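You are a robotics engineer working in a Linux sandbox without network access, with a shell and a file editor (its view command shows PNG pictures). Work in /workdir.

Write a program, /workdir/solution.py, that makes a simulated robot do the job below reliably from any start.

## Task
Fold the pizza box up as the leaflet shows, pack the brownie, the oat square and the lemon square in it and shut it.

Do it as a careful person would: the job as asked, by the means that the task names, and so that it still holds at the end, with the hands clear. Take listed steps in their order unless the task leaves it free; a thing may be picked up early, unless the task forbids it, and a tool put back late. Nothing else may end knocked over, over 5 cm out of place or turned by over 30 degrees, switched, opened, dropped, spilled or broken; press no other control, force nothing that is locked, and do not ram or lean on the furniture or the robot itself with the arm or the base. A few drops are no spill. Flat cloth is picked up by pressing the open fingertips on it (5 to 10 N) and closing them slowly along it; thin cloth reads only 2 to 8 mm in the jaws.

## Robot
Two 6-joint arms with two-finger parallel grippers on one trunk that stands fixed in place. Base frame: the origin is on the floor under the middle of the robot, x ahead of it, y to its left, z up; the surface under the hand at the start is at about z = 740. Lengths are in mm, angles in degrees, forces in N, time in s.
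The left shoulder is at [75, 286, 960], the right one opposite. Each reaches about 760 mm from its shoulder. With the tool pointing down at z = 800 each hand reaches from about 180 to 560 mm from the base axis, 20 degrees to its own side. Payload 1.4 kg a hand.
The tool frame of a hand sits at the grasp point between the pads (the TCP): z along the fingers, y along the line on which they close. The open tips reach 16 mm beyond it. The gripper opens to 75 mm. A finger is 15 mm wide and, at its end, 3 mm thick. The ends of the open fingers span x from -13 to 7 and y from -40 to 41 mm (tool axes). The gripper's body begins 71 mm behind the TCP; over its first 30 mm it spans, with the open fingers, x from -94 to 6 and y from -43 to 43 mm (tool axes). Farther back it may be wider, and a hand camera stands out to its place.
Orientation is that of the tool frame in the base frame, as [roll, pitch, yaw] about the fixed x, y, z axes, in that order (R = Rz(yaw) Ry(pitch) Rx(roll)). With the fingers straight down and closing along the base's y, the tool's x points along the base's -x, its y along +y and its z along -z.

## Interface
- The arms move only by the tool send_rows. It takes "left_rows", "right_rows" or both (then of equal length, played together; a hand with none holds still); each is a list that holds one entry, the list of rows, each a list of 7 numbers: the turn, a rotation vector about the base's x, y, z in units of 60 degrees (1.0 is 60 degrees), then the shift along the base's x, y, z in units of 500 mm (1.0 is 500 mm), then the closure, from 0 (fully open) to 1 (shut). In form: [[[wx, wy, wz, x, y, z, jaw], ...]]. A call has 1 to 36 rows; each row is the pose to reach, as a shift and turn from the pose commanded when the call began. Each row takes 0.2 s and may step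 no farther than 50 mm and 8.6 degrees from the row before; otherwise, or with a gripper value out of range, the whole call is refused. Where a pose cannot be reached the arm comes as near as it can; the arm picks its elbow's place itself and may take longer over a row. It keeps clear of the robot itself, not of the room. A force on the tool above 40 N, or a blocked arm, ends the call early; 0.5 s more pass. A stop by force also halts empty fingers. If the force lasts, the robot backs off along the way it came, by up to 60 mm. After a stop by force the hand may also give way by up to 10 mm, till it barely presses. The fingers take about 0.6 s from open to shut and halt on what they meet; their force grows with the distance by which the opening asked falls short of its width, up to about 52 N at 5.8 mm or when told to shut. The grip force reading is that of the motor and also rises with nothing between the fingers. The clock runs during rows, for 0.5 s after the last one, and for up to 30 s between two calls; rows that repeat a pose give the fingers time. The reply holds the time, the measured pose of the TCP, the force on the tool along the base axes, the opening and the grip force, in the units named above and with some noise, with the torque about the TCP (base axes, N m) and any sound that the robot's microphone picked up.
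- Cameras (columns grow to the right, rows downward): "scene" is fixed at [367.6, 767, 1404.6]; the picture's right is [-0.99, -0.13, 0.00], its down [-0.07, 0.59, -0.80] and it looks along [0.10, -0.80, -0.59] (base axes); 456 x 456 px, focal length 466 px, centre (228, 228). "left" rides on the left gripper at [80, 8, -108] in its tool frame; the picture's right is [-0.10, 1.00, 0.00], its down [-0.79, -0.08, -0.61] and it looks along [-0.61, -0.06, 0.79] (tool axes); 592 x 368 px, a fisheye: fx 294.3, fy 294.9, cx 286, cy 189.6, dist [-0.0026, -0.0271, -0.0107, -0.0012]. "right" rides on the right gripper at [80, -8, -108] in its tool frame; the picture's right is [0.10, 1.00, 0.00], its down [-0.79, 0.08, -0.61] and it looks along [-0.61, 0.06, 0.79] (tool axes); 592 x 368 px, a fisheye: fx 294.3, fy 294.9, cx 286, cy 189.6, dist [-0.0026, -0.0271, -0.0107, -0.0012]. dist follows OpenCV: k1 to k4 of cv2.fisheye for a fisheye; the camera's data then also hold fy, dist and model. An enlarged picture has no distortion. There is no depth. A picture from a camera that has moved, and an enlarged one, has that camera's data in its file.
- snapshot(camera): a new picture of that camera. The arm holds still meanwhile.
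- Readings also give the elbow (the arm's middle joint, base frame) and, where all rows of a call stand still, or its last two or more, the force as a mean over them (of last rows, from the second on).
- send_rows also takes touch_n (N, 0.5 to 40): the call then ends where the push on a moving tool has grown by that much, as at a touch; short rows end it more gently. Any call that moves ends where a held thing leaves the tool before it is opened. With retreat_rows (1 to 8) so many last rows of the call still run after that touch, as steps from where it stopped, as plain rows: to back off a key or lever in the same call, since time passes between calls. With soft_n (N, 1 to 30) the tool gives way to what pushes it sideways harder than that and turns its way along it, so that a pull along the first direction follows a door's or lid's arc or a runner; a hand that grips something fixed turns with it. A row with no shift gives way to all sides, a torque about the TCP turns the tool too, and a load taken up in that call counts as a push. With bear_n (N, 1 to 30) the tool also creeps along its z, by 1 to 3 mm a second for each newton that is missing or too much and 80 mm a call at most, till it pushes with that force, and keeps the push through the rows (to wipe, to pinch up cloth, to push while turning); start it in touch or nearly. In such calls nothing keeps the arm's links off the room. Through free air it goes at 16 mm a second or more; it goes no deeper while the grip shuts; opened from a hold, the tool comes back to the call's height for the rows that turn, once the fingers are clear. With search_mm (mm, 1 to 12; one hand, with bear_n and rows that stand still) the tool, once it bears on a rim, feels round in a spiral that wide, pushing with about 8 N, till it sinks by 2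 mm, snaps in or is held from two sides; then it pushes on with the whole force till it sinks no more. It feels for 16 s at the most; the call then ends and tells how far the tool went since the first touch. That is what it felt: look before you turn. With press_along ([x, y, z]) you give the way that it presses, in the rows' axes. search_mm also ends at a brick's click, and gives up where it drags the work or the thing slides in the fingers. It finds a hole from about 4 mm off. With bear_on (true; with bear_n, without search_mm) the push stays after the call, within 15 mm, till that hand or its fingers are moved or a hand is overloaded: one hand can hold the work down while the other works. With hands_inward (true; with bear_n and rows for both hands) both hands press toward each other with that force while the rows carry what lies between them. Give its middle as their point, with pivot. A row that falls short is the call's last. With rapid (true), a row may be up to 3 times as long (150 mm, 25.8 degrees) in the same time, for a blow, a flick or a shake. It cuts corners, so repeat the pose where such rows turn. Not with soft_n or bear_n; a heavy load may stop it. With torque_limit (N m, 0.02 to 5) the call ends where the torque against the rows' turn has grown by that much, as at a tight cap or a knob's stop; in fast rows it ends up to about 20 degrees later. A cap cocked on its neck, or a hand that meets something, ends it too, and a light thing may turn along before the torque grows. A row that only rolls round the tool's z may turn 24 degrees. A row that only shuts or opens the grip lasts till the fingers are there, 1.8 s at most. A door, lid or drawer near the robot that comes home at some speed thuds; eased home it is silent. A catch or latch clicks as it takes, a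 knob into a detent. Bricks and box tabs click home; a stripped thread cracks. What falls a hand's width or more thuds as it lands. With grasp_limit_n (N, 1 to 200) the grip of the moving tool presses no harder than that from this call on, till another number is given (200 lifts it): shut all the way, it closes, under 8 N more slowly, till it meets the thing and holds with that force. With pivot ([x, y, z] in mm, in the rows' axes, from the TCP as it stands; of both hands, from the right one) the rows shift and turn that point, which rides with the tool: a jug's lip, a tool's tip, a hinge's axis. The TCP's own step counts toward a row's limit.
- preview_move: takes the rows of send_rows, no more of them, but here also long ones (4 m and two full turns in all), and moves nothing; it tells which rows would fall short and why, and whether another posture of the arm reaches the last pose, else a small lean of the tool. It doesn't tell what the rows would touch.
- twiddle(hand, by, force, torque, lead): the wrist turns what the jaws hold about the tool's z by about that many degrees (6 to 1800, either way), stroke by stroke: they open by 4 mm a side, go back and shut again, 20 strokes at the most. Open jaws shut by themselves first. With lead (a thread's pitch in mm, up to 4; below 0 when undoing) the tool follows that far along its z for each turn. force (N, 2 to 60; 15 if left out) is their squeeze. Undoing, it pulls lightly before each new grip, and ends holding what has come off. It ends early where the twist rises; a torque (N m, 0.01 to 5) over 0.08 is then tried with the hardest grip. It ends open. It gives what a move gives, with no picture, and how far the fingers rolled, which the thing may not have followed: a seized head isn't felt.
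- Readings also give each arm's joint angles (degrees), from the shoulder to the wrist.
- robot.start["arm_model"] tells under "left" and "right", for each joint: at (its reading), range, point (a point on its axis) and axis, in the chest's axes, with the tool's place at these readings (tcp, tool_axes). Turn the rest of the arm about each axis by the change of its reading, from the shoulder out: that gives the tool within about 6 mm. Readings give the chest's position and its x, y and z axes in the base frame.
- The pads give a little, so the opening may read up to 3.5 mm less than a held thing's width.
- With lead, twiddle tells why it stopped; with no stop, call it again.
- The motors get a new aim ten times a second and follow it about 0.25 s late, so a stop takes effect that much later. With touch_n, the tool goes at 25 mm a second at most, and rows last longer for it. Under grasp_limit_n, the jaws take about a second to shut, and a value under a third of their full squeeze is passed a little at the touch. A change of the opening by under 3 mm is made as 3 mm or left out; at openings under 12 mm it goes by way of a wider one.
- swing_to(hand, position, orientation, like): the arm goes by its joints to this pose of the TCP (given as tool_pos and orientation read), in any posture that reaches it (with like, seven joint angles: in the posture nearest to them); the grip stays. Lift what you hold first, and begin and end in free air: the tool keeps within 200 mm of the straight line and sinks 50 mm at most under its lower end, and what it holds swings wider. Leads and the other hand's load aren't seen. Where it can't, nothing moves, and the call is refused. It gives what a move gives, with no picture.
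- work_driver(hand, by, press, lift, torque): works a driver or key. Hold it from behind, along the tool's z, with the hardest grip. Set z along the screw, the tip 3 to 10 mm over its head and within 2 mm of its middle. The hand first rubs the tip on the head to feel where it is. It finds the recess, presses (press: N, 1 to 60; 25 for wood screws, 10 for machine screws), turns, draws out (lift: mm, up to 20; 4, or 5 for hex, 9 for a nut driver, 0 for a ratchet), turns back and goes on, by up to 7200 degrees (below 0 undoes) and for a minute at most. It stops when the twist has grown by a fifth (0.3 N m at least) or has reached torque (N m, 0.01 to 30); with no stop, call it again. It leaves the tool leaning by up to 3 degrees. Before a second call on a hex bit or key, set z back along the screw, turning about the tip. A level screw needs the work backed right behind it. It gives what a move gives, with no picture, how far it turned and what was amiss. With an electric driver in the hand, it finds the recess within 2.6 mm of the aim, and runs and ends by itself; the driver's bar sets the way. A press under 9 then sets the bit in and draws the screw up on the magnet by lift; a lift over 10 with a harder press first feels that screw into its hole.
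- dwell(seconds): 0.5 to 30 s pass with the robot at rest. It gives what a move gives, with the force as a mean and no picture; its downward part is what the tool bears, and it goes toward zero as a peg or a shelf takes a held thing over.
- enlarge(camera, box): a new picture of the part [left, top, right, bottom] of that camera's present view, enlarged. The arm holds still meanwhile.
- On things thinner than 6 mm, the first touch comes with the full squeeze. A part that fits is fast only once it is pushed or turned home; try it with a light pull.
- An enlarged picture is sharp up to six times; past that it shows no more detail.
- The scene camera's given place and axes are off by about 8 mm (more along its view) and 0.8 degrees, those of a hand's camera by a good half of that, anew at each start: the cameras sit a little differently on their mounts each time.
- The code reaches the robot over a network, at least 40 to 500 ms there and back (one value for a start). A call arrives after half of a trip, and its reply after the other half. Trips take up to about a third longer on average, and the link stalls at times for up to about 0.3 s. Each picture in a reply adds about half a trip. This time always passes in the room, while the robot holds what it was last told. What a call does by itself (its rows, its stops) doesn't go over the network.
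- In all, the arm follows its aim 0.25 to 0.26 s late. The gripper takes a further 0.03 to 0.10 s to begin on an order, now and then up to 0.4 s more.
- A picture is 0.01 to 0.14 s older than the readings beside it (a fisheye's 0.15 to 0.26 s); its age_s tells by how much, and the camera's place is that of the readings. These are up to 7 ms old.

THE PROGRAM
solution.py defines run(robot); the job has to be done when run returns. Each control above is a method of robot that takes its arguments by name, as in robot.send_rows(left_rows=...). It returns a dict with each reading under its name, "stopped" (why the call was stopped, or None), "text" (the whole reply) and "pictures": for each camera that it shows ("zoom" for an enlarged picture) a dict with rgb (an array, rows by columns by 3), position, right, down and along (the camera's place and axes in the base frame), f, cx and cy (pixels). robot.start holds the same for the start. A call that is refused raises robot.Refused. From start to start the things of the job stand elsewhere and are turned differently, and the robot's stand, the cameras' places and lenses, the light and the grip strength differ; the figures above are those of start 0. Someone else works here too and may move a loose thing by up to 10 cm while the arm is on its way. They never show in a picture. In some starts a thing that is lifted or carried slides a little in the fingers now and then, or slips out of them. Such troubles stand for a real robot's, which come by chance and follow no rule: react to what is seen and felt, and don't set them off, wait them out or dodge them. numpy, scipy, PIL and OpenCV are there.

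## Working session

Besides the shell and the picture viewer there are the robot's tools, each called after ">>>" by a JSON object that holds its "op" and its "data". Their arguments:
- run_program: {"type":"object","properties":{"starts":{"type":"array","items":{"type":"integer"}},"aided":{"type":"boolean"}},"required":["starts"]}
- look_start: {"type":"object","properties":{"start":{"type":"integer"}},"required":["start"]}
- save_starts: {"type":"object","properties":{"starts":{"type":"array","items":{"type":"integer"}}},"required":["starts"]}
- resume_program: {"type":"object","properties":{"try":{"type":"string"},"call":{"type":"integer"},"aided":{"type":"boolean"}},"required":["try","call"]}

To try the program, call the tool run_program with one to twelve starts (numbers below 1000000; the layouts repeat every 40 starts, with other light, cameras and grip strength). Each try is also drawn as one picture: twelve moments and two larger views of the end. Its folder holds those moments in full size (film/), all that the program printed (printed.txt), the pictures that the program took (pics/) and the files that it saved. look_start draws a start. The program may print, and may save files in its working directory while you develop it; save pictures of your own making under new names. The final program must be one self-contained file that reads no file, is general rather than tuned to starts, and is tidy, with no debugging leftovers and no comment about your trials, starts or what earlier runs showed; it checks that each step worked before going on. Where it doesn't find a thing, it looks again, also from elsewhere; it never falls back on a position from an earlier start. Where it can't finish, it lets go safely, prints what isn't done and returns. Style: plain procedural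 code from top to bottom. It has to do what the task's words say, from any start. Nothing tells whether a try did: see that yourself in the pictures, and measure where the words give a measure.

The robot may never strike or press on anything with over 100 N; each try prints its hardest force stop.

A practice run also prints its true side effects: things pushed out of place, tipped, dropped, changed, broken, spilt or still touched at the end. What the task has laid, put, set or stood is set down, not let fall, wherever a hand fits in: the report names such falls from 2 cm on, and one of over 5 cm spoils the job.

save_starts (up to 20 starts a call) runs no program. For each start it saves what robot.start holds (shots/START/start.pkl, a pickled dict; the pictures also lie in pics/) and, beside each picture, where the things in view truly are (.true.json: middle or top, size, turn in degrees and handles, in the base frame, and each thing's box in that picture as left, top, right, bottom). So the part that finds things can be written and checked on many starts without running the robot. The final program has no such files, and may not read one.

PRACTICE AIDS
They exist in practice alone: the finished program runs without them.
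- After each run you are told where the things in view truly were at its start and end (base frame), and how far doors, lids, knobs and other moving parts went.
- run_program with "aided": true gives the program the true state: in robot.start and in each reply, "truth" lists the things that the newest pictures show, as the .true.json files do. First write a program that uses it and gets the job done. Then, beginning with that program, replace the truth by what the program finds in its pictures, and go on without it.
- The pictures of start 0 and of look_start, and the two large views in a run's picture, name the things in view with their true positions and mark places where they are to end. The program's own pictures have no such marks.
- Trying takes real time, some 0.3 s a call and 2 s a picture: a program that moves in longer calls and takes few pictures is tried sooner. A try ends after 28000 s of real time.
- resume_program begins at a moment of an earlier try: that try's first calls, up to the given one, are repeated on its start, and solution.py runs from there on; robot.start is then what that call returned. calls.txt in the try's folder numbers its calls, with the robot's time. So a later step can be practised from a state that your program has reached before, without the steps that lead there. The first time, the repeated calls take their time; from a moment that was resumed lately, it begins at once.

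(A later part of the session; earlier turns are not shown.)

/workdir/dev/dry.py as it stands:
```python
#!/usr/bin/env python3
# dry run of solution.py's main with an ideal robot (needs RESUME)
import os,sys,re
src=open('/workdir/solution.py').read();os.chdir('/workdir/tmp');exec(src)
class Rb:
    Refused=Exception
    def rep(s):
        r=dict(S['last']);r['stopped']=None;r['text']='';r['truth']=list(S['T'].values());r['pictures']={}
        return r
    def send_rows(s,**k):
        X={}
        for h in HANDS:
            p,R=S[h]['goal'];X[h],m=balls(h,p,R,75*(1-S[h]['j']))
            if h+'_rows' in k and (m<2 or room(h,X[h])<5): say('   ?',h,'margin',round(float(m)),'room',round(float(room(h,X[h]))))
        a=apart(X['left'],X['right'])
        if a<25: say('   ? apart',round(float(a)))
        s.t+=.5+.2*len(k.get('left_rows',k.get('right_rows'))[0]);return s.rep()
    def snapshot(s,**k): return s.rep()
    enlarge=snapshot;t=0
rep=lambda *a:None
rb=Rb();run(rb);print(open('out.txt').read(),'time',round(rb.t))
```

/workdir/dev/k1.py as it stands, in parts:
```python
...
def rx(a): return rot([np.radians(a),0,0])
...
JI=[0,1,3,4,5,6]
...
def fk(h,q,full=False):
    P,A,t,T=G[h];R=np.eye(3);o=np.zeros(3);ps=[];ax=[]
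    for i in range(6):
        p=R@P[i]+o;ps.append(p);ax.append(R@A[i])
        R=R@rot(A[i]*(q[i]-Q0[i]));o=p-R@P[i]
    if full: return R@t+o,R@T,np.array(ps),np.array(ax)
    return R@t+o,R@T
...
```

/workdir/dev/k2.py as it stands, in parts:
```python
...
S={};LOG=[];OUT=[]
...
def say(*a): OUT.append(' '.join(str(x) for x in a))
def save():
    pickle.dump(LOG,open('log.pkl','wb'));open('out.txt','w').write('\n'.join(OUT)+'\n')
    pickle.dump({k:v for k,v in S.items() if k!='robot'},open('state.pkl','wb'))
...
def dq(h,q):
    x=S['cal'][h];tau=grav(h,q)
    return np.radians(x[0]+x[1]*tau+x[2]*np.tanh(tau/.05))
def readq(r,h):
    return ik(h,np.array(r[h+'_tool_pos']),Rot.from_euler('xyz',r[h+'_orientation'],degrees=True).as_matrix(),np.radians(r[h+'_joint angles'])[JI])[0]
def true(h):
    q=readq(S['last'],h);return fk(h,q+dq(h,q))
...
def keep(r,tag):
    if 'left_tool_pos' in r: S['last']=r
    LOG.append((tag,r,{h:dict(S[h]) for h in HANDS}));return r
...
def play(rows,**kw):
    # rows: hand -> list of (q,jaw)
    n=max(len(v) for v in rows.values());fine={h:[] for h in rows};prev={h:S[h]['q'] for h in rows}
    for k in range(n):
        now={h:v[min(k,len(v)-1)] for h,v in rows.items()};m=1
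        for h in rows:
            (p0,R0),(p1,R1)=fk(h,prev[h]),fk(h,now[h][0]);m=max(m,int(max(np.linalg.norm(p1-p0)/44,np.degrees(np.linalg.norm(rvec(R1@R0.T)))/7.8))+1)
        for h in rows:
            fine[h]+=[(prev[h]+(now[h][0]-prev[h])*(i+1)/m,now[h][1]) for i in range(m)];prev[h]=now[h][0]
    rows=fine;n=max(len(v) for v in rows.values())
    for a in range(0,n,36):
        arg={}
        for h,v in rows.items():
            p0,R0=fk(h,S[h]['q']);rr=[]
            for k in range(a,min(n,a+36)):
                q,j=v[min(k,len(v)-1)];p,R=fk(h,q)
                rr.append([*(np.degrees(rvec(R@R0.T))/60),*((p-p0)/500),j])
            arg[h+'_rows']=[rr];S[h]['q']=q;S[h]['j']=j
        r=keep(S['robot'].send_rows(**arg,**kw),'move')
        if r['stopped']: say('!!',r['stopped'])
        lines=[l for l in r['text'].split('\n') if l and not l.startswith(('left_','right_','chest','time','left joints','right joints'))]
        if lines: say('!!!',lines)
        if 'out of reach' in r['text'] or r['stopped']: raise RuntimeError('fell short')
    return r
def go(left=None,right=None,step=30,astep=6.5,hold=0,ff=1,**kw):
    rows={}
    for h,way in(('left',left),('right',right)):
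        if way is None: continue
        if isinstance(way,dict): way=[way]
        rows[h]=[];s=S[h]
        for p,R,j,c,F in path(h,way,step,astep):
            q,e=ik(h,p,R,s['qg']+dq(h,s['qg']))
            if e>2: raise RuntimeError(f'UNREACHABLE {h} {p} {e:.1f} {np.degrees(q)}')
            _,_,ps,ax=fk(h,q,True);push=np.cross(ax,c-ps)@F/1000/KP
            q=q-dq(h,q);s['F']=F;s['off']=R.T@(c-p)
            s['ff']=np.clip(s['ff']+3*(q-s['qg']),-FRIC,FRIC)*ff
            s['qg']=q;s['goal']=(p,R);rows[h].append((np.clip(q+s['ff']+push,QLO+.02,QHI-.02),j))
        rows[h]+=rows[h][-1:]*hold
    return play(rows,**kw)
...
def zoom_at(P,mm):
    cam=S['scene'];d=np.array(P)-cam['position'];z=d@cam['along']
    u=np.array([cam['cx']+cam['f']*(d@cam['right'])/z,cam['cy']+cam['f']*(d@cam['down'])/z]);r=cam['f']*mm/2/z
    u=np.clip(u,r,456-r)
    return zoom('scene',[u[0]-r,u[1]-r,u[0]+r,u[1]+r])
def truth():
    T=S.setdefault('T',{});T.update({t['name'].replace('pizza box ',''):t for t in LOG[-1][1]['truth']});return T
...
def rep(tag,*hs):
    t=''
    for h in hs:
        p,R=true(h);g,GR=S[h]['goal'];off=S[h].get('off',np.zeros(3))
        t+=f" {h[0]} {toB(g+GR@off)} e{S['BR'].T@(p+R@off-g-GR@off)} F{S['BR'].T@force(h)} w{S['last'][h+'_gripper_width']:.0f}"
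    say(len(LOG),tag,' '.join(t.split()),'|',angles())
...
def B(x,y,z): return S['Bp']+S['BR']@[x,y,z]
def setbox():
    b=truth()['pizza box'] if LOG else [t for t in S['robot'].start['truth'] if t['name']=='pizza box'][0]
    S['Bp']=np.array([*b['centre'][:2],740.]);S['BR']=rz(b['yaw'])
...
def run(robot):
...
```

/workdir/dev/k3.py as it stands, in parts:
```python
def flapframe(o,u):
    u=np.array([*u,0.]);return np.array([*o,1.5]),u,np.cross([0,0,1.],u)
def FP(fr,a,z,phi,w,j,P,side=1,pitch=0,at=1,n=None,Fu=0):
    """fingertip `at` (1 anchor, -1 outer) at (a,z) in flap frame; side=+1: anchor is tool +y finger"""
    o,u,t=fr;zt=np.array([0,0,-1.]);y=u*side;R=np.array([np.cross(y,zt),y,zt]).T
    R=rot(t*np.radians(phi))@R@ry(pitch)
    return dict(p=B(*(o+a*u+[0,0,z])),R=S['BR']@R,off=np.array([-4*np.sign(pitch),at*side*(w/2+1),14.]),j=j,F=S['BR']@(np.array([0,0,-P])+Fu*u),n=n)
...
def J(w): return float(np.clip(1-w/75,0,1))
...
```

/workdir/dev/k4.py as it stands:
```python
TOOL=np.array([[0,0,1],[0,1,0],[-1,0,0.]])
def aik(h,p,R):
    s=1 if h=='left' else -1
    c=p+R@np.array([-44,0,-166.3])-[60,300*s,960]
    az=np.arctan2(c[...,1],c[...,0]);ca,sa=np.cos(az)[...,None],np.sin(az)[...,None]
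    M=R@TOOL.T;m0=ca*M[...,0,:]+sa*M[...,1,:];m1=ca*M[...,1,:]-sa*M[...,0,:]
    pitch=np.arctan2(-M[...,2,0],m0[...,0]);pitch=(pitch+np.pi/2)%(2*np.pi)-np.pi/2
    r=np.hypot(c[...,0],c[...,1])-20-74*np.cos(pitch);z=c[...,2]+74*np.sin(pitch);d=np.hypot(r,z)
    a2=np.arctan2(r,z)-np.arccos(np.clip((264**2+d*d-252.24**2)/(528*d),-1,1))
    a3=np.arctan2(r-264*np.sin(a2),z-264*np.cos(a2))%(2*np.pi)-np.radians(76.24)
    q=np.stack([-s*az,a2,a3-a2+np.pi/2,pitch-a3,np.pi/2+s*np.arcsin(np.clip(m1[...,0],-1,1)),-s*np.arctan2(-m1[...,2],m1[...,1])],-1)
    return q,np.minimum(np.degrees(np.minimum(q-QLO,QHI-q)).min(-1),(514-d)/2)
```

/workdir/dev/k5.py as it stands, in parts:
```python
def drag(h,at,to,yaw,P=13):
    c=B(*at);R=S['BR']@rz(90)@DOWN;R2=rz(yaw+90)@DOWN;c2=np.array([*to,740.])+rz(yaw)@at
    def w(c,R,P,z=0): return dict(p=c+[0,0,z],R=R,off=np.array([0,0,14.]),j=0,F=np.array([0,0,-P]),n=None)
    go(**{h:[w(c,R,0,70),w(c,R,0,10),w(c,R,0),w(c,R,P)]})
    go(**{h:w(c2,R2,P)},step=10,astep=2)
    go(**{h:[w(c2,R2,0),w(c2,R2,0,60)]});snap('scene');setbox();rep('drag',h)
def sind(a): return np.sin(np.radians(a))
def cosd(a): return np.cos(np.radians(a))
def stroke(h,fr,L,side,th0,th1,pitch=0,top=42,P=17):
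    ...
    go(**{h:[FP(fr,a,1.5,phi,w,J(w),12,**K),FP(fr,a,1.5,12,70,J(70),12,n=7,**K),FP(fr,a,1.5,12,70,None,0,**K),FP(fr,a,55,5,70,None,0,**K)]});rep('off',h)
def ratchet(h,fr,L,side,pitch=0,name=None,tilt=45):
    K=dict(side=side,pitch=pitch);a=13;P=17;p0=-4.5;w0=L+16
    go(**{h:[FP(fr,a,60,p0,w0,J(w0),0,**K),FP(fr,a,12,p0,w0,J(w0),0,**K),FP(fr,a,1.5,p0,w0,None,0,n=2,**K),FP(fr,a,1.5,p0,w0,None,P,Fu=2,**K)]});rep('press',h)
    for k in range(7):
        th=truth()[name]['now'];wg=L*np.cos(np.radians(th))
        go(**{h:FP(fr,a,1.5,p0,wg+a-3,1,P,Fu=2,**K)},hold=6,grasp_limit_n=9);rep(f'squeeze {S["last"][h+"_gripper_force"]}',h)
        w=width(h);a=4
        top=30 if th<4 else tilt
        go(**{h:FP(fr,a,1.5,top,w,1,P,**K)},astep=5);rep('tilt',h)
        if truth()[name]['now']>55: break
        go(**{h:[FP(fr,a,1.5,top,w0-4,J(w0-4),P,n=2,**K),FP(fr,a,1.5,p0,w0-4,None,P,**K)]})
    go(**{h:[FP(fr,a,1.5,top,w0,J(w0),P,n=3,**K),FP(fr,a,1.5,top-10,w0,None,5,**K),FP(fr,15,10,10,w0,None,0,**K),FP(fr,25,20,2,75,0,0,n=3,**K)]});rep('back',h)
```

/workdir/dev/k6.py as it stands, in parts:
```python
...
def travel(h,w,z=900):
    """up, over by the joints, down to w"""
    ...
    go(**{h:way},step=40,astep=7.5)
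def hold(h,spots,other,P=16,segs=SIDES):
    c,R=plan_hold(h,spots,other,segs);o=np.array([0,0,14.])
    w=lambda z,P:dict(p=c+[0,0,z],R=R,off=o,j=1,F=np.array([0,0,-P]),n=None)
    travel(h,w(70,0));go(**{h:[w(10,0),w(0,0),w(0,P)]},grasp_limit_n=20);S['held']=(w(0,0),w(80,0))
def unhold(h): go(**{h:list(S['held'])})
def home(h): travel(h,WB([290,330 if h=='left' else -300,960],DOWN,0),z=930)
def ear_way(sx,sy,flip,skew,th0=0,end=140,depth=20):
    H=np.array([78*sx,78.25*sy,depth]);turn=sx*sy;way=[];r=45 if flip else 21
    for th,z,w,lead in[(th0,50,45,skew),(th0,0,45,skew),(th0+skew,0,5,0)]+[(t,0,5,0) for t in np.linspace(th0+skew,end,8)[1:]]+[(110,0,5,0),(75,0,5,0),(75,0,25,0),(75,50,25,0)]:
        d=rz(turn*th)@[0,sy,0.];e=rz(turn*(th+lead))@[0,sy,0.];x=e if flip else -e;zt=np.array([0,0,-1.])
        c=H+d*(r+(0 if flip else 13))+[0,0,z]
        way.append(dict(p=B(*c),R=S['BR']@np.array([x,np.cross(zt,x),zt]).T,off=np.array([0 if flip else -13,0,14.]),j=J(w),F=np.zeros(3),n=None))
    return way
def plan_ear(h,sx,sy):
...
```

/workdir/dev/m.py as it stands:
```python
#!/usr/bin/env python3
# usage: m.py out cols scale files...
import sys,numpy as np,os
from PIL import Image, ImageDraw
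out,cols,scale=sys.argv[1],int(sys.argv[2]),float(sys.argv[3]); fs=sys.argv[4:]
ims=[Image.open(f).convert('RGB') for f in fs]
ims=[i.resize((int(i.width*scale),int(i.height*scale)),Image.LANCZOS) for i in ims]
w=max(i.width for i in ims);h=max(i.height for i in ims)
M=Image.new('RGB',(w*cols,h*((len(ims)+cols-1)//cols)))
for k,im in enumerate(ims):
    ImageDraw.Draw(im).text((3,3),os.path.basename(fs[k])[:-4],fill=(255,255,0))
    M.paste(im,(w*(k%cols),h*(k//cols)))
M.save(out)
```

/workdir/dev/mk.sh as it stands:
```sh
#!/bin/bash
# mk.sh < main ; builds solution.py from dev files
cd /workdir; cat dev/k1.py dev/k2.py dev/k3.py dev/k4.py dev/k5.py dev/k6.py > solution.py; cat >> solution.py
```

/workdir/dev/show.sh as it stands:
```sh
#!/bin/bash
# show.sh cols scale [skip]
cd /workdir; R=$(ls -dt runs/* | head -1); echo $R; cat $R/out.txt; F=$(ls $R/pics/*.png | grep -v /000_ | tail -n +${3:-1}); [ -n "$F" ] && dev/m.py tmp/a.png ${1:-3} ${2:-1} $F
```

```bash
cd /workdir; dev/show.sh 3 1
```

```text
runs/026_start34
46 press a54 c39 8 l [-22.5 0. 3. ] e[-1.8 -2.2 -2.9] F[ -0.3 -0.2 -16.4] w75 | [372.0, 140.0, 741.0] -92.0 t0 ls=74 rs=73
47 fold 132 42 40 [-3.4, 5.8, 18.5] l [-22.5 0. 3. ] e[ 5.4 -2.2 -2.3] F[ 2.9 0.8 -15.1] w39 | [372.0, 140.0, 741.0] -92.0 t0 ls=134 rs=73
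48 flat 160 30 20 [1.4, 0.5, 23.0] l [-42. -0. 15.6] e[ 0.4 -1.8 3.7] F[ 2.3 -0.7 -26.3] w22 | [372.0, 140.0, 741.0] -92.0 t0 lbe=-24 lfe=-23 ls=148 rs=73
49 off l [-22.5 0. 56.5] e[ 0.1 -1. 0.6] F[-0.4 0.6 4.2] w70 | [372.0, 140.0, 741.0] -92.0 t0 lbe=-8 lfe=-8 ls=84 rs=73
50 press a54 c39 8 l [22.5 -0. 3. ] e[ 0.2 -2.2 -2.1] F[ 0.4 -0.8 -18.8] w75 | [372.0, 140.0, 741.0] -92.0 t0 lbe=-8 lfe=-8 ls=84 rs=73
51 fold 132 42 40 [-1.2, -3.6, 19.7] l [22.5 -0. 3. ] e[-5.1 -1.6 -3.7] F[ -2.1 -0.1 -16.3] w39 | [372.0, 139.0, 741.0] -92.0 t0 lbe=-8 lfe=-8 ls=84 rs=132
52 flat 160 30 20 [-0.2, -1.2, 22.1] l [42. 0. 15.6] e[-2.9 -1.1 1. ] F[ -1.1 -0.5 -26.5] w22 | [373.0, 141.0, 741.0] -92.0 t0 lbe=-8 lfe=-8 ls=84 rbe=-26 rfe=-26 rs=148
53 off l [22.5 -0. 56.5] e[ 0.1 0.4 -0.6] F[-0.1 0.4 3.3] w70 | [373.0, 141.0, 741.0] -92.0 t0 lbe=-8 lfe=-8 ls=84 rbe=-9 rfe=-9 rs=84
ear -1 -1 12 (0, 45, 140)
ear 1 -1 15 (1, 0, 140)
hold (30, 160) lean 40 room 37 apart 39 [32.1 68.4 62.8 12.2 72.5 67.9]
!! stopped in row 8 (right hand): the arm was blocked; the commanded pose is now the measured one
!!! ['stops so far: 1', 'stopped in row 8 (right hand): the arm was blocked; the commanded pose is now the measured one']
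play
    if 'out of reach' in r['text'] or r['stopped']: raise RuntimeError('fell short')
                                                    ^^^^^^^^^^^^^^^^^^^^^^^^^^^^^^^^
RuntimeError: fell short
ls: cannot access 'runs/026_start34/pics/*.png': No such file or directory
```

```bash
cd /workdir; ls runs/026_start34/film; python3 -c "
import pickle,numpy as np
L=pickle.load(open('runs/026_start34/log.pkl','rb'))
for t,r,s in L[-3:]: print(r['time'],r['right_tool_pos'],r['right_orientation'],r['right_force'],r['right_joint angles'],np.degrees(s['right']['q']).round(0),r['left_tool_pos'])
"; python3 -c "
from PIL import Image
im=Image.open('/workdir/runs/026_start34/film.png');im.crop((0,400,1280,1000)).save('/workdir/tmp/a.png')"
```

```text
00_62s.png
01_68s.png
02_80s.png
03_85s.png
04_91s.png
05_98s.png
06_110s.png
07_120s.png
08_128s.png
09_138s.png
10_157s.png
11_160s.png
151.5 [297.9, -258.6, 1023.9] [179.5, 0.3, -179.9] [1.0, 0.4, -0.5] [8.1, 3.2, 0.0, 91.3, 85.2, 89.5, 8.0] [ 8.  3. 91. 85. 90.  8.] [290.4, 327.3, 964.9]
157.0 [525.5, 108.2, 834.5] [139.3, -0.2, 149.0] [1.1, 0.0, -0.2] [33.1, 59.9, 0.0, 60.8, 21.7, 73.3, 69.9] [33. 61. 61. 21. 73. 70.] [290.1, 327.4, 964.8]
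159.7 [524.7, 110.2, 763.3] [139.0, -0.8, 149.4] [1.7, 0.1, 0.7] [33.1, 68.0, 0.0, 62.2, 12.1, 72.5, 70.1] [33. 75. 66. 23. 80. 68.] [290.4, 326.9, 964.6]
```

View /workdir/tmp/a.png

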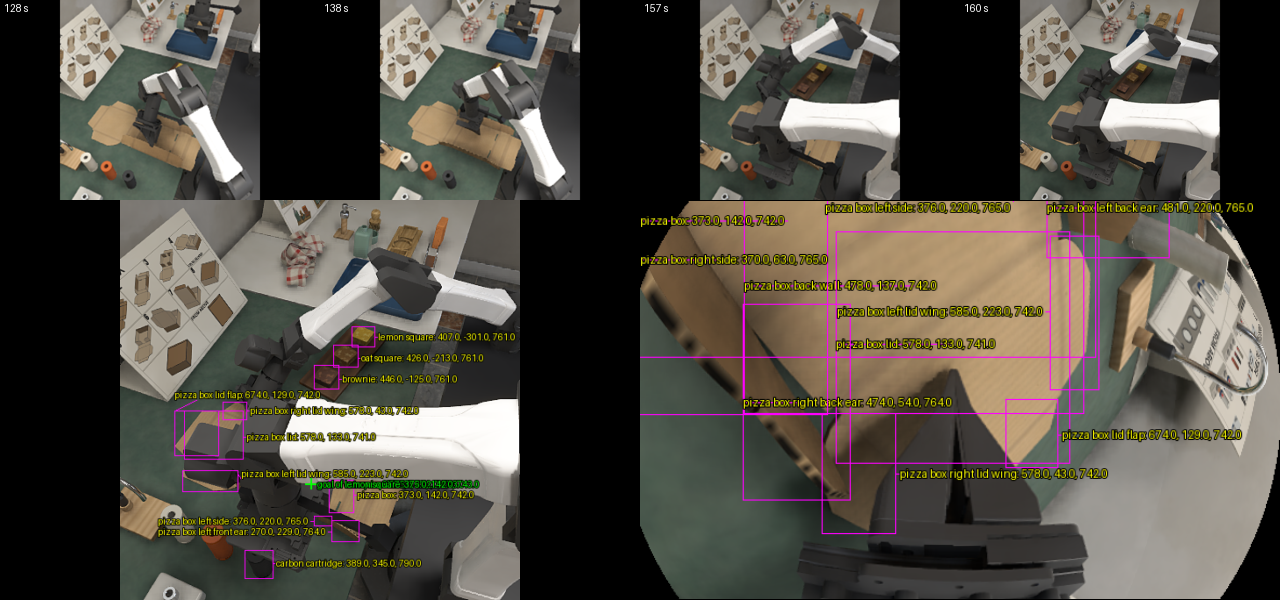

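```bash
cd /workdir; cat > tmp/t7.py <<'E'
exec(open('dev/k1.py').read())
L=pickle.load(open('runs/026_start34/log.pkl','rb'));o=[]
for i,(t,r,s) in enumerate(L):
    if t=='move':
        for h in('left','right'):
            p,R=fk(h,s[h]['q']);q=np.radians(r[h+'_joint angles'])[JI]
            o.append((round(np.linalg.norm(p-r[h+'_tool_pos'])),i+1,h,np.degrees(s[h]['q']-q).round(0)))
for x in sorted(o,key=lambda x:-x[0])[:6]: print(x)
E
python3 tmp/t7.py
```

```text
(152, 56, 'right', array([ 0.,  7.,  4., 11.,  7., -2.]))
(83, 48, 'left', array([  0.,   5.,   1., -17., -11.,   3.]))
(82, 43, 'left', array([-1.,  5.,  2.,  2., 15., -3.]))
(82, 52, 'left', array([ 0.,  5.,  2., -0., 18., -3.]))
(79, 36, 'left', array([-1.,  5.,  3.,  2., 11., -4.]))
(76, 13, 'left', array([  1.,   4.,  -0., -14.,  -8.,   4.]))
```

```bash
cd /workdir; python3 - <<'E'
s=open('dev/k2.py').read()
s=s.replace("        if 'out of reach' in r['text'] or r['stopped']: raise RuntimeError('fell short')","""        if r['stopped']:
            for h in rows: resync(h)
            raise Stop(r['stopped'])
        if 'out of reach' in r['text']: raise RuntimeError('fell short')""")
s=s.replace("def go(left=None","""class Stop(Exception): pass
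def resync(h):
    q=readq(S['last'],h);S[h].update(q=q,qg=q,goal=true(h),ff=np.zeros(6),F=np.zeros(3))
def go(left=None""")
s=s.replace("        if lines: say('!!!',lines)","        if lines and not r['stopped'] and not lines[0].startswith('stops so'): say('!!!',lines)")
open('dev/k2.py','w').write(s)
s=open('dev/k6.py').read()
s=s.replace("def hold(h,spots,other,P=16","def hold(h,spots,other,P=8")
open('dev/k6.py','w').write(s)
E
cat > tmp/main.py <<'E'
RESUME=('026_start34',55)
def main():
    S['things']=[(np.array([389.,345]),np.array([650.,345]),19,840),(np.array([446.,-125]),np.array([407.,-301]),55,771)]
    p,R=S['right']['goal'];o=np.array([0,0,14.]);c=p+R@o-[0,0,70];h='right'
    w=lambda z,P:dict(p=c+[0,0,z],R=R,off=o,j=1,F=np.array([0,0,-P]),n=None)
    go(right=[w(10,0),w(0,0),w(0,7)],grasp_limit_n=20)
    try:
        for P in(8,9,10,11,12,13,14,15,16):
            go(right=w(0,P),hold=1);say(P,round(np.linalg.norm(fk(h,S[h]['q'])[0]-S['last']['right_tool_pos'])),S['last']['right_force'])
    except Stop: pass
    go(right=[w(10,0),w(0,0),w(0,6)]);rep('hold',h)
    r=keep(S['robot'].send_rows(right_rows=[[[0,0,0,0,0,0,1]]*10],bear_n=16,bear_on=True,press_along=[0,0,-1]),'move');say(r['text'][-500:]);rep('bear',h)
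    for sx in(-1,1):
        setbox();way,X=plan_ear('left',sx,-1);travel('left',way[0]);go(left=way[1:3],hold=1);rep('fork','left')
        go(left=way[3:10]);rep('turned','left');go(left=way[10:]);rep('off','left');say(S['last']['right_force'])
    r=keep(S['robot'].send_rows(right_rows=[[[0,0,0,0,0,k*.06,1] for k in range(1,6)]]),'move');say(r['text'][-300:],r['right_tool_pos'],fk(h,S[h]['q'])[0])
    zoom_at(B(0,0,0),400);rep('end')
E
dev/mk.sh < tmp/main.py
```

```text
(no output)
```

>>> {"op": "resume_program", "data": {"try": "026_start34", "call": 55, "aided": true}}

```text
start 34: the program ran to its end; ended at 187 s after 14 calls; force stops 0; side effects: bake box lid is still touched; bake box left front ear is still touched; picture: runs/027_start34/film.png
truly, at the start (base frame, mm): pizza box middle [347.0, 99.0, 741.0], turned -90.0 degrees; brownie middle [446.0, -125.0, 761.0], turned 171.0 degrees; pizza box inside top [348.0, 99.0, 743.0], turned -90.0 degrees; oat square middle [426.0, -213.0, 761.0], turned 161.0 degrees; lemon square middle [407.0, -301.0, 761.0], turned 170.0 degrees; pizza box right front ear middle [239.0, -1.0, 741.0], turned to -0.0 degrees (shut 90.0, open 0.0); pizza box front wall middle [241.0, 99.0, 741.0], turned to -0.0 degrees (shut 90.0, open 0.0); pizza box wall top middle [215.0, 99.0, 741.0], turned to -0.0 degrees (shut 90.0, open 0.0); pizza box right side middle [347.0, -2.0, 741.0], turned to 0.0 degrees (shut 90.0, open 0.0); pizza box inner wall middle [188.0, 99.0, 741.0], turned to -0.0 degrees (shut 90.0, open 0.0); pizza box left front ear middle [239.0, 199.0, 741.0], turned to -0.0 degrees (shut 90.0, open 0.0); pizza box left side middle [347.0, 199.0, 741.0], turned to 0.0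 degrees (shut 90.0, open 0.0); pizza box right back ear middle [451.0, -1.0, 741.0], turned to 0.0 degrees (shut 90.0, open 0.0); pizza box back wall middle [452.0, 99.0, 741.0], turned to -0.0 degrees (shut 90.0, open 0.0); serving board middle [426.0, -213.0, 746.0], turned 167.0 degrees; pizza box left back ear middle [451.0, 199.0, 741.0], turned to 0.0 degrees (shut 90.0, open 0.0)
truly, at the end (base frame, mm): pizza box middle [391.0, 159.0, 742.0], turned -92.0 degrees; brownie middle [446.0, -125.0, 761.0], turned 171.0 degrees; pizza box inside top [392.0, 159.0, 743.0], turned -92.0 degrees; oat square middle [426.0, -213.0, 761.0], turned 161.0 degrees; lemon square middle [407.0, -301.0, 761.0], turned 170.0 degrees; pizza box left front ear middle [316.0, 212.0, 768.0], turned to 93.3 degrees (shut 90.0, open 0.0); pizza box front wall middle [285.0, 164.0, 742.0], turned to 0.4 degrees (shut 90.0, open 0.0); pizza box back wall middle [496.0, 155.0, 742.0], turned to -1.0 degrees (shut 90.0, open 0.0); pizza box lid middle [596.0, 150.0, 741.0], turned to 0.8 degrees (shut 90.0, open 0.0); pizza box right back ear middle [491.0, 70.0, 765.0], turned to -10.8 degrees (shut 90.0, open 0.0); pizza box right lid wing middle [595.0, 60.0, 742.0], turned to 0.3 degrees (shut 90.0, open 0.0); pizza box wall top middle [259.0, 165.0, 742.0], turned to 0.3 degrees (shut 90.0, open 0.0); pizza box left side middle [394.0, 238.0, 765.0], turned to 84.3 degrees (shut 90.0, open 0.0); pizza box inner wall middle [232.0, 166.0, 742.0], turned to 0.0 degrees (shut 90.0, open 0.0); pizza box right front ear middle [280.0, 79.0, 764.0], turned to -8.9 degrees (shut 90.0, open 0.0); pizza box left back ear middle [498.0, 237.0, 765.0], turned to -8.2 degrees (shut 90.0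, open 0.0)
truly, parts that move: pizza box right front ear turns from 90 (shut) to 0 (open) degrees: -0 at the start, -25.5 to -0 on the way, -8.9 at the end; pizza box front wall turns from 90 (shut) to 0 (open) degrees: -0 at the start, -0 to 0.4 on the way, 0.4 at the end; pizza box wall top turns from 90 (shut) to 0 (open) degrees: -0 at the start, -0.1 to 0.4 on the way, 0.3 at the end; pizza box right side turns from 90 (shut) to 0 (open) degrees: 0 at the start, 0 to 148.1 on the way, 80.6 at the end; pizza box inner wall turns from 90 (shut) to 0 (open) degrees: -0 at the start, -0 to -0 on the way, 0 at the end; pizza box left front ear turns from 90 (shut) to 0 (open) degrees: -0 at the start, -23.3 to 131 on the way, 93.3 at the end; pizza box left side turns from 90 (shut) to 0 (open) degrees: 0 at the start, 0 to 147.5 on the way, 84.3 at the end; pizza box right back ear turns from 90 (shut) to 0 (open) degrees: 0 at the start, -25.7 to 0.2 on the way, -10.8 at the end
```

```bash
cd /workdir; dev/show.sh 3 1
```

```text
runs/027_start34
8 72 [-1.7, -1.4, 9.3]
9 81 [-3.8, -2.4, 9.5]
10 90 [-2.3, -2.2, 11.3]
11 98 [-0.7, -1.2, 12.0]
12 107 [1.3, -0.2, 13.1]
13 115 [-0.5, -2.0, 13.8]
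!! stopped in row 2 (right hand): the arm was blocked; the commanded pose is now the measured one
64 hold r [ 30. 160. 3.] e[ 5.9 -4.2 -8.5] F[-1.1 1.1 -5.2] w0 | [374.0, 141.0, 742.0] -93.0 t0 lbe=-8 lfe=-8 ls=84 rbe=-9 rfe=-9 rs=84
9.1, -0.2, 149.8]
right_force: [-5.1, -5.6, 14.7]
right_mean force: [-7.56, -6.04, 12.99]
right_still pressing with: 16
right_ft_torque: [-0.05, 0.0, -0.05]
right_gripper_width: 0.0
right_gripper_force: 39.2
right_joint angles: [33.0, 70.2, 0.0, 59.3, 12.8, 72.7, 69.2]
right_elbow: [285.0, -154.3, 1048.9]
right joints allow a turn about the tool's z of: [50.0, -190.0]
chest position: [-0.5, -0.1, 960.2]
chest axes: [[1.0, 0.0, 0.0003], [0.0, 1.0, 0.0001], [-0.0003, -0.0001, 1.0]]
stops so far: 1
65 bear r [ 30. 160. 3.] e[ -3. 1.4 -10.1] F[-0.8 1.3 -7. ] w0 | [380.0, 146.0, 742.0] -92.0 t0 lbe=-8 lfe=-8 ls=84 rbe=-9 rfe=-9 rs=84
ear -1 -1 14 (0, 45, 140)
67 fork l [ -54. -102.3 20. ] e[-0.7 -5.3 -1.7] F[-0.6 2.1 -5.7] w6 | [392.0, 160.0, 742.0] -93.0 t0 lbe=-8 lfe=40 ls=92 rbe=-11 rfe=-9 rs=84
68 turned l [-56.1 -52.2 20. ] e[ 2.1 20.5 -0.4] F[-0.3 -2.1 -1.1] w6 | [391.0, 159.0, 742.0] -93.0 t0 bw=-1 lbe=-8 lfe=131 ls=86 l=1 rbe=-11 rfe=-9 rs=81
!! stopped in row 8 (left hand): the held thing left the tool; the commanded pose is now the measured one
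rows,**kw)
  File "solution.py", line 107, in play
    raise Stop(r['stopped'])
<run_path>.Stop: stopped in row 8 (left hand): the held thing left the tool; the commanded pose is now the measured one
ls: cannot access 'runs/027_start34/pics/*.png': No such file or directory
```

```bash
cd /workdir
python3 - <<'E'
s=open('dev/k2.py').read()
s=s.replace("            q=q-dq(h,q);s['F']=F","            push*=min(1,100/(np.linalg.norm(fk(h,q+push)[0]-p)+1e-9))\n            q=q-dq(h,q);s['F']=F")
open('dev/k2.py','w').write(s)
s=open('dev/k6.py').read()
s=s.replace("def hold(h,spots,other,P=8","def hold(h,spots,other,P=12")
s=s.replace("[(110,0,5,0),(75,0,5,0),(75,0,25,0),(75,50,25,0)]","[(end-5,0,12,0),(100,0,14,0),(68,0,25,0),(68,50,25,0)]")
s+='''
def chain(al,be,r):
    e=lambda a:np.array([-cosd(a),sind(a)])
    return np.array([-81.6,1.5])+47*e(al)+6.7*e(al+be/2)+r*e(al+be)+1.5*e(al+be-90)
def YW(y,z,w,at,cam,lean=0,x=0,F=(0,0,0),n=None):
    """jaw line along box y; at=+1 inner finger's pad, -1 outer finger's pad; cam=+1: camera to the left"""
    R=rx(lean)@np.array([[-cam,0,0],[0,cam,0],[0,0,-1.]]).T
    return dict(p=B(x-8*cam,y,z),R=S['BR']@R,off=np.array([0,at*cam*w/2,14.]),j=J(w),F=S['BR']@np.array(F,float),n=n)
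def front_up(cam,b0=18):
    way=[YW(-186,60,60,-1,cam),YW(-186,3.5,60,-1,cam),YW(-174,3.5,56,-1,cam,F=(0,2,0))]
    for al in range(6,91,7):
        be=b0+.48*al;E=chain(al,be,43);T=chain(al,be,30)
        y,z=(E[0]+3,E[1]-13) if al+be<90 else T+[3,0]
        way.append(YW(y,z,np.interp(al,[30,60],[56,30]),-1,cam,F=(0,4,2-al/30)))
    return way+[YW(-100,85,30,-1,cam),YW(-140,100,30,-1,cam),YW(-150,125,4,-1,cam)]
def front_over(cam):
    way=[YW(-155,110,4,1,cam),YW(-155,58,4,1,cam)]
    for al,be,w in((46,32,10),(55,40,20),(65,48,30),(75,55,40),(85,62,50),(90,70,56),(90,82,58),(90,94,58),(90,106,56),(90,118,50),(90,130,40),(90,142,31),(90,154,23),(90,166,15),(90,180,7)):
        y,z=chain(al,be,33);k=np.interp(be,[60,110],[-3,0])
        way.append(YW(y+k+(3 if be<120 else 0),z,w,1,cam,F=(0,np.interp(be,[100,150],[4,0]),-np.interp(be,[50,90,140,180],[0,6,8,3]))))
    return way
'''
open('dev/k6.py','w').write(s)
s=open('dev/k5.py').read()
s=s.replace("def ratchet(h,fr,L,side,pitch=0,name=None,tilt=45):","def ratchet(h,fr,L,side,pitch=0,name=None,tilt=45,goal=55,first=30):")
s=s.replace("th=truth()[name]['now'];wg","th=sum(truth()[n]['now'] for n in name.split(','));wg").replace("top=30 if th<4 else tilt","top=first if th<4 else tilt").replace("if truth()[name]['now']>55: break","if sum(truth()[n]['now'] for n in name.split(','))>goal: break")
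open('dev/k5.py','w').write(s)
E
cat > tmp/main.py <<'E'
RESUME=('026_start34',55)
def main():
    S['things']=[(np.array([389.,345]),np.array([650.,345]),19,840),(np.array([446.,-125]),np.array([407.,-301]),55,771)]
    for sy,spots in((-1,[(x,y) for x in(-30,0,30) for y in(105,)]),(1,[(x,y) for x in(-30,0,30) for y in(-40,-110)])):
        plans=[plan_ear('left',sx,sy) for sx in(-1,1)]
        hold('right',spots,np.concatenate([p[1] for p in plans]));rep('hold','right')
        for sx in(-1,1):
            setbox();way,X=plan_ear('left',sx,sy);travel('left',way[0]);go(left=way[1:10]);rep('turned','left');go(left=way[10:]);rep('off','left')
        home('left');unhold('right');home('right');setbox()
    zoom_at(B(0,0,0),400)
    drag('left',[0,0,3],[400,150],-90)
    fr=flapframe((-10,-128.6),(0,1))
    travel('left',FP(fr,13,70,0,60,J(60),0,side=1))
    ratchet('left',fr,49.8,1,name='wall top,inner wall',goal=58,first=42);setbox()
    zoom_at(B(0,-50,0),300);rep('end')
E
dev/mk.sh < tmp/main.py; dev/dry.py | uniq | head -40
```

```text
ear -1 -1 12 (0, 45, 140)
ear 1 -1 15 (1, 0, 140)
hold (30, 105) lean 50 room 34 apart 58 [31.9 70.7 58.7 18.4 49.4 14.1]
ear -1 -1 12 (0, 45, 140)
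ear 1 -1 15 (1, 0, 140)
ear -1 1 14 (0, 0, 130)
ear 1 1 14 (1, 45, 140)
hold (30, -110) lean 28 room 61 apart 51 [ 67.6  41.4 105.6   5.3  93.6 -23.3]
ear -1 1 14 (0, 0, 130)
ear 1 1 14 (1, 45, 140)
   ? left margin 31 room -4
   ? left margin 30 room -9
 time 159
```

```bash
cd /workdir && ls dev runs tmp && cat tmp/main.py && cat dev/mk.sh && wc -l dev/*.py
```

```text
dev:
dry.py
flatfit.py
k1.py
k2.py
k3.py
k4.py
k5.py
k6.py
kin.py
lib0.py
m.py
mk.sh
show.sh
vis0.py

runs:
003_start5
004_start5
005_start1
006_start13
006_start34
006_start35
007_start34
008_start34
009_start34
010_start34
011_start34
012_start34
013_start34
014_start0
015_start34
016_start34
017_start34
018_start34
019_start34
020_start34
021_start34
022_start34
023_start34
024_start34
025_start34
026_start34
027_start34

tmp:
a.png
b.png
bd.pkl
cal.py
flat.pkl
lay.pkl
lay.py
log.pkl
main.py
montage.py
ortho.png
out.txt
scene0.png
scene12.png
scene24.png
state.pkl
stiff.py
stiff2.py
t1.py
t2.py
t3.py
t4.py
t5.py
t6.py
t7.py
RESUME=('026_start34',55)
def main():
    S['things']=[(np.array([389.,345]),np.array([650.,345]),19,840),(np.array([446.,-125]),np.array([407.,-301]),55,771)]
    for sy,spots in((-1,[(x,y) for x in(-30,0,30) for y in(105,)]),(1,[(x,y) for x in(-30,0,30) for y in(-40,-110)])):
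        plans=[plan_ear('left',sx,sy) for sx in(-1,1)]
        hold('right',spots,np.concatenate([p[1] for p in plans]));rep('hold','right')
        for sx in(-1,1):
            setbox();way,X=plan_ear('left',sx,sy);travel('left',way[0]);go(left=way[1:10]);rep('turned','left');go(left=way[10:]);rep('off','left')
        home('left');unhold('right');home('right');setbox()
    zoom_at(B(0,0,0),400)
    drag('left',[0,0,3],[400,150],-90)
    fr=flapframe((-10,-128.6),(0,1))
    travel('left',FP(fr,13,70,0,60,J(60),0,side=1))
    ratchet('left',fr,49.8,1,name='wall top,inner wall',goal=58,first=42);setbox()
    zoom_at(B(0,-50,0),300);rep('end')
#!/bin/bash
# mk.sh < main ; builds solution.py from dev files
cd /workdir; cat dev/k1.py dev/k2.py dev/k3.py dev/k4.py dev/k5.py dev/k6.py > solution.py; cat >> solution.py
   21 dev/dry.py
   68 dev/flatfit.py
   40 dev/k1.py
  139 dev/k2.py
   39 dev/k3.py
   12 dev/k4.py
   38 dev/k5.py
   95 dev/k6.py
   17 dev/kin.py
   39 dev/lib0.py
   13 dev/m.py
   15 dev/vis0.py
  536 total
```

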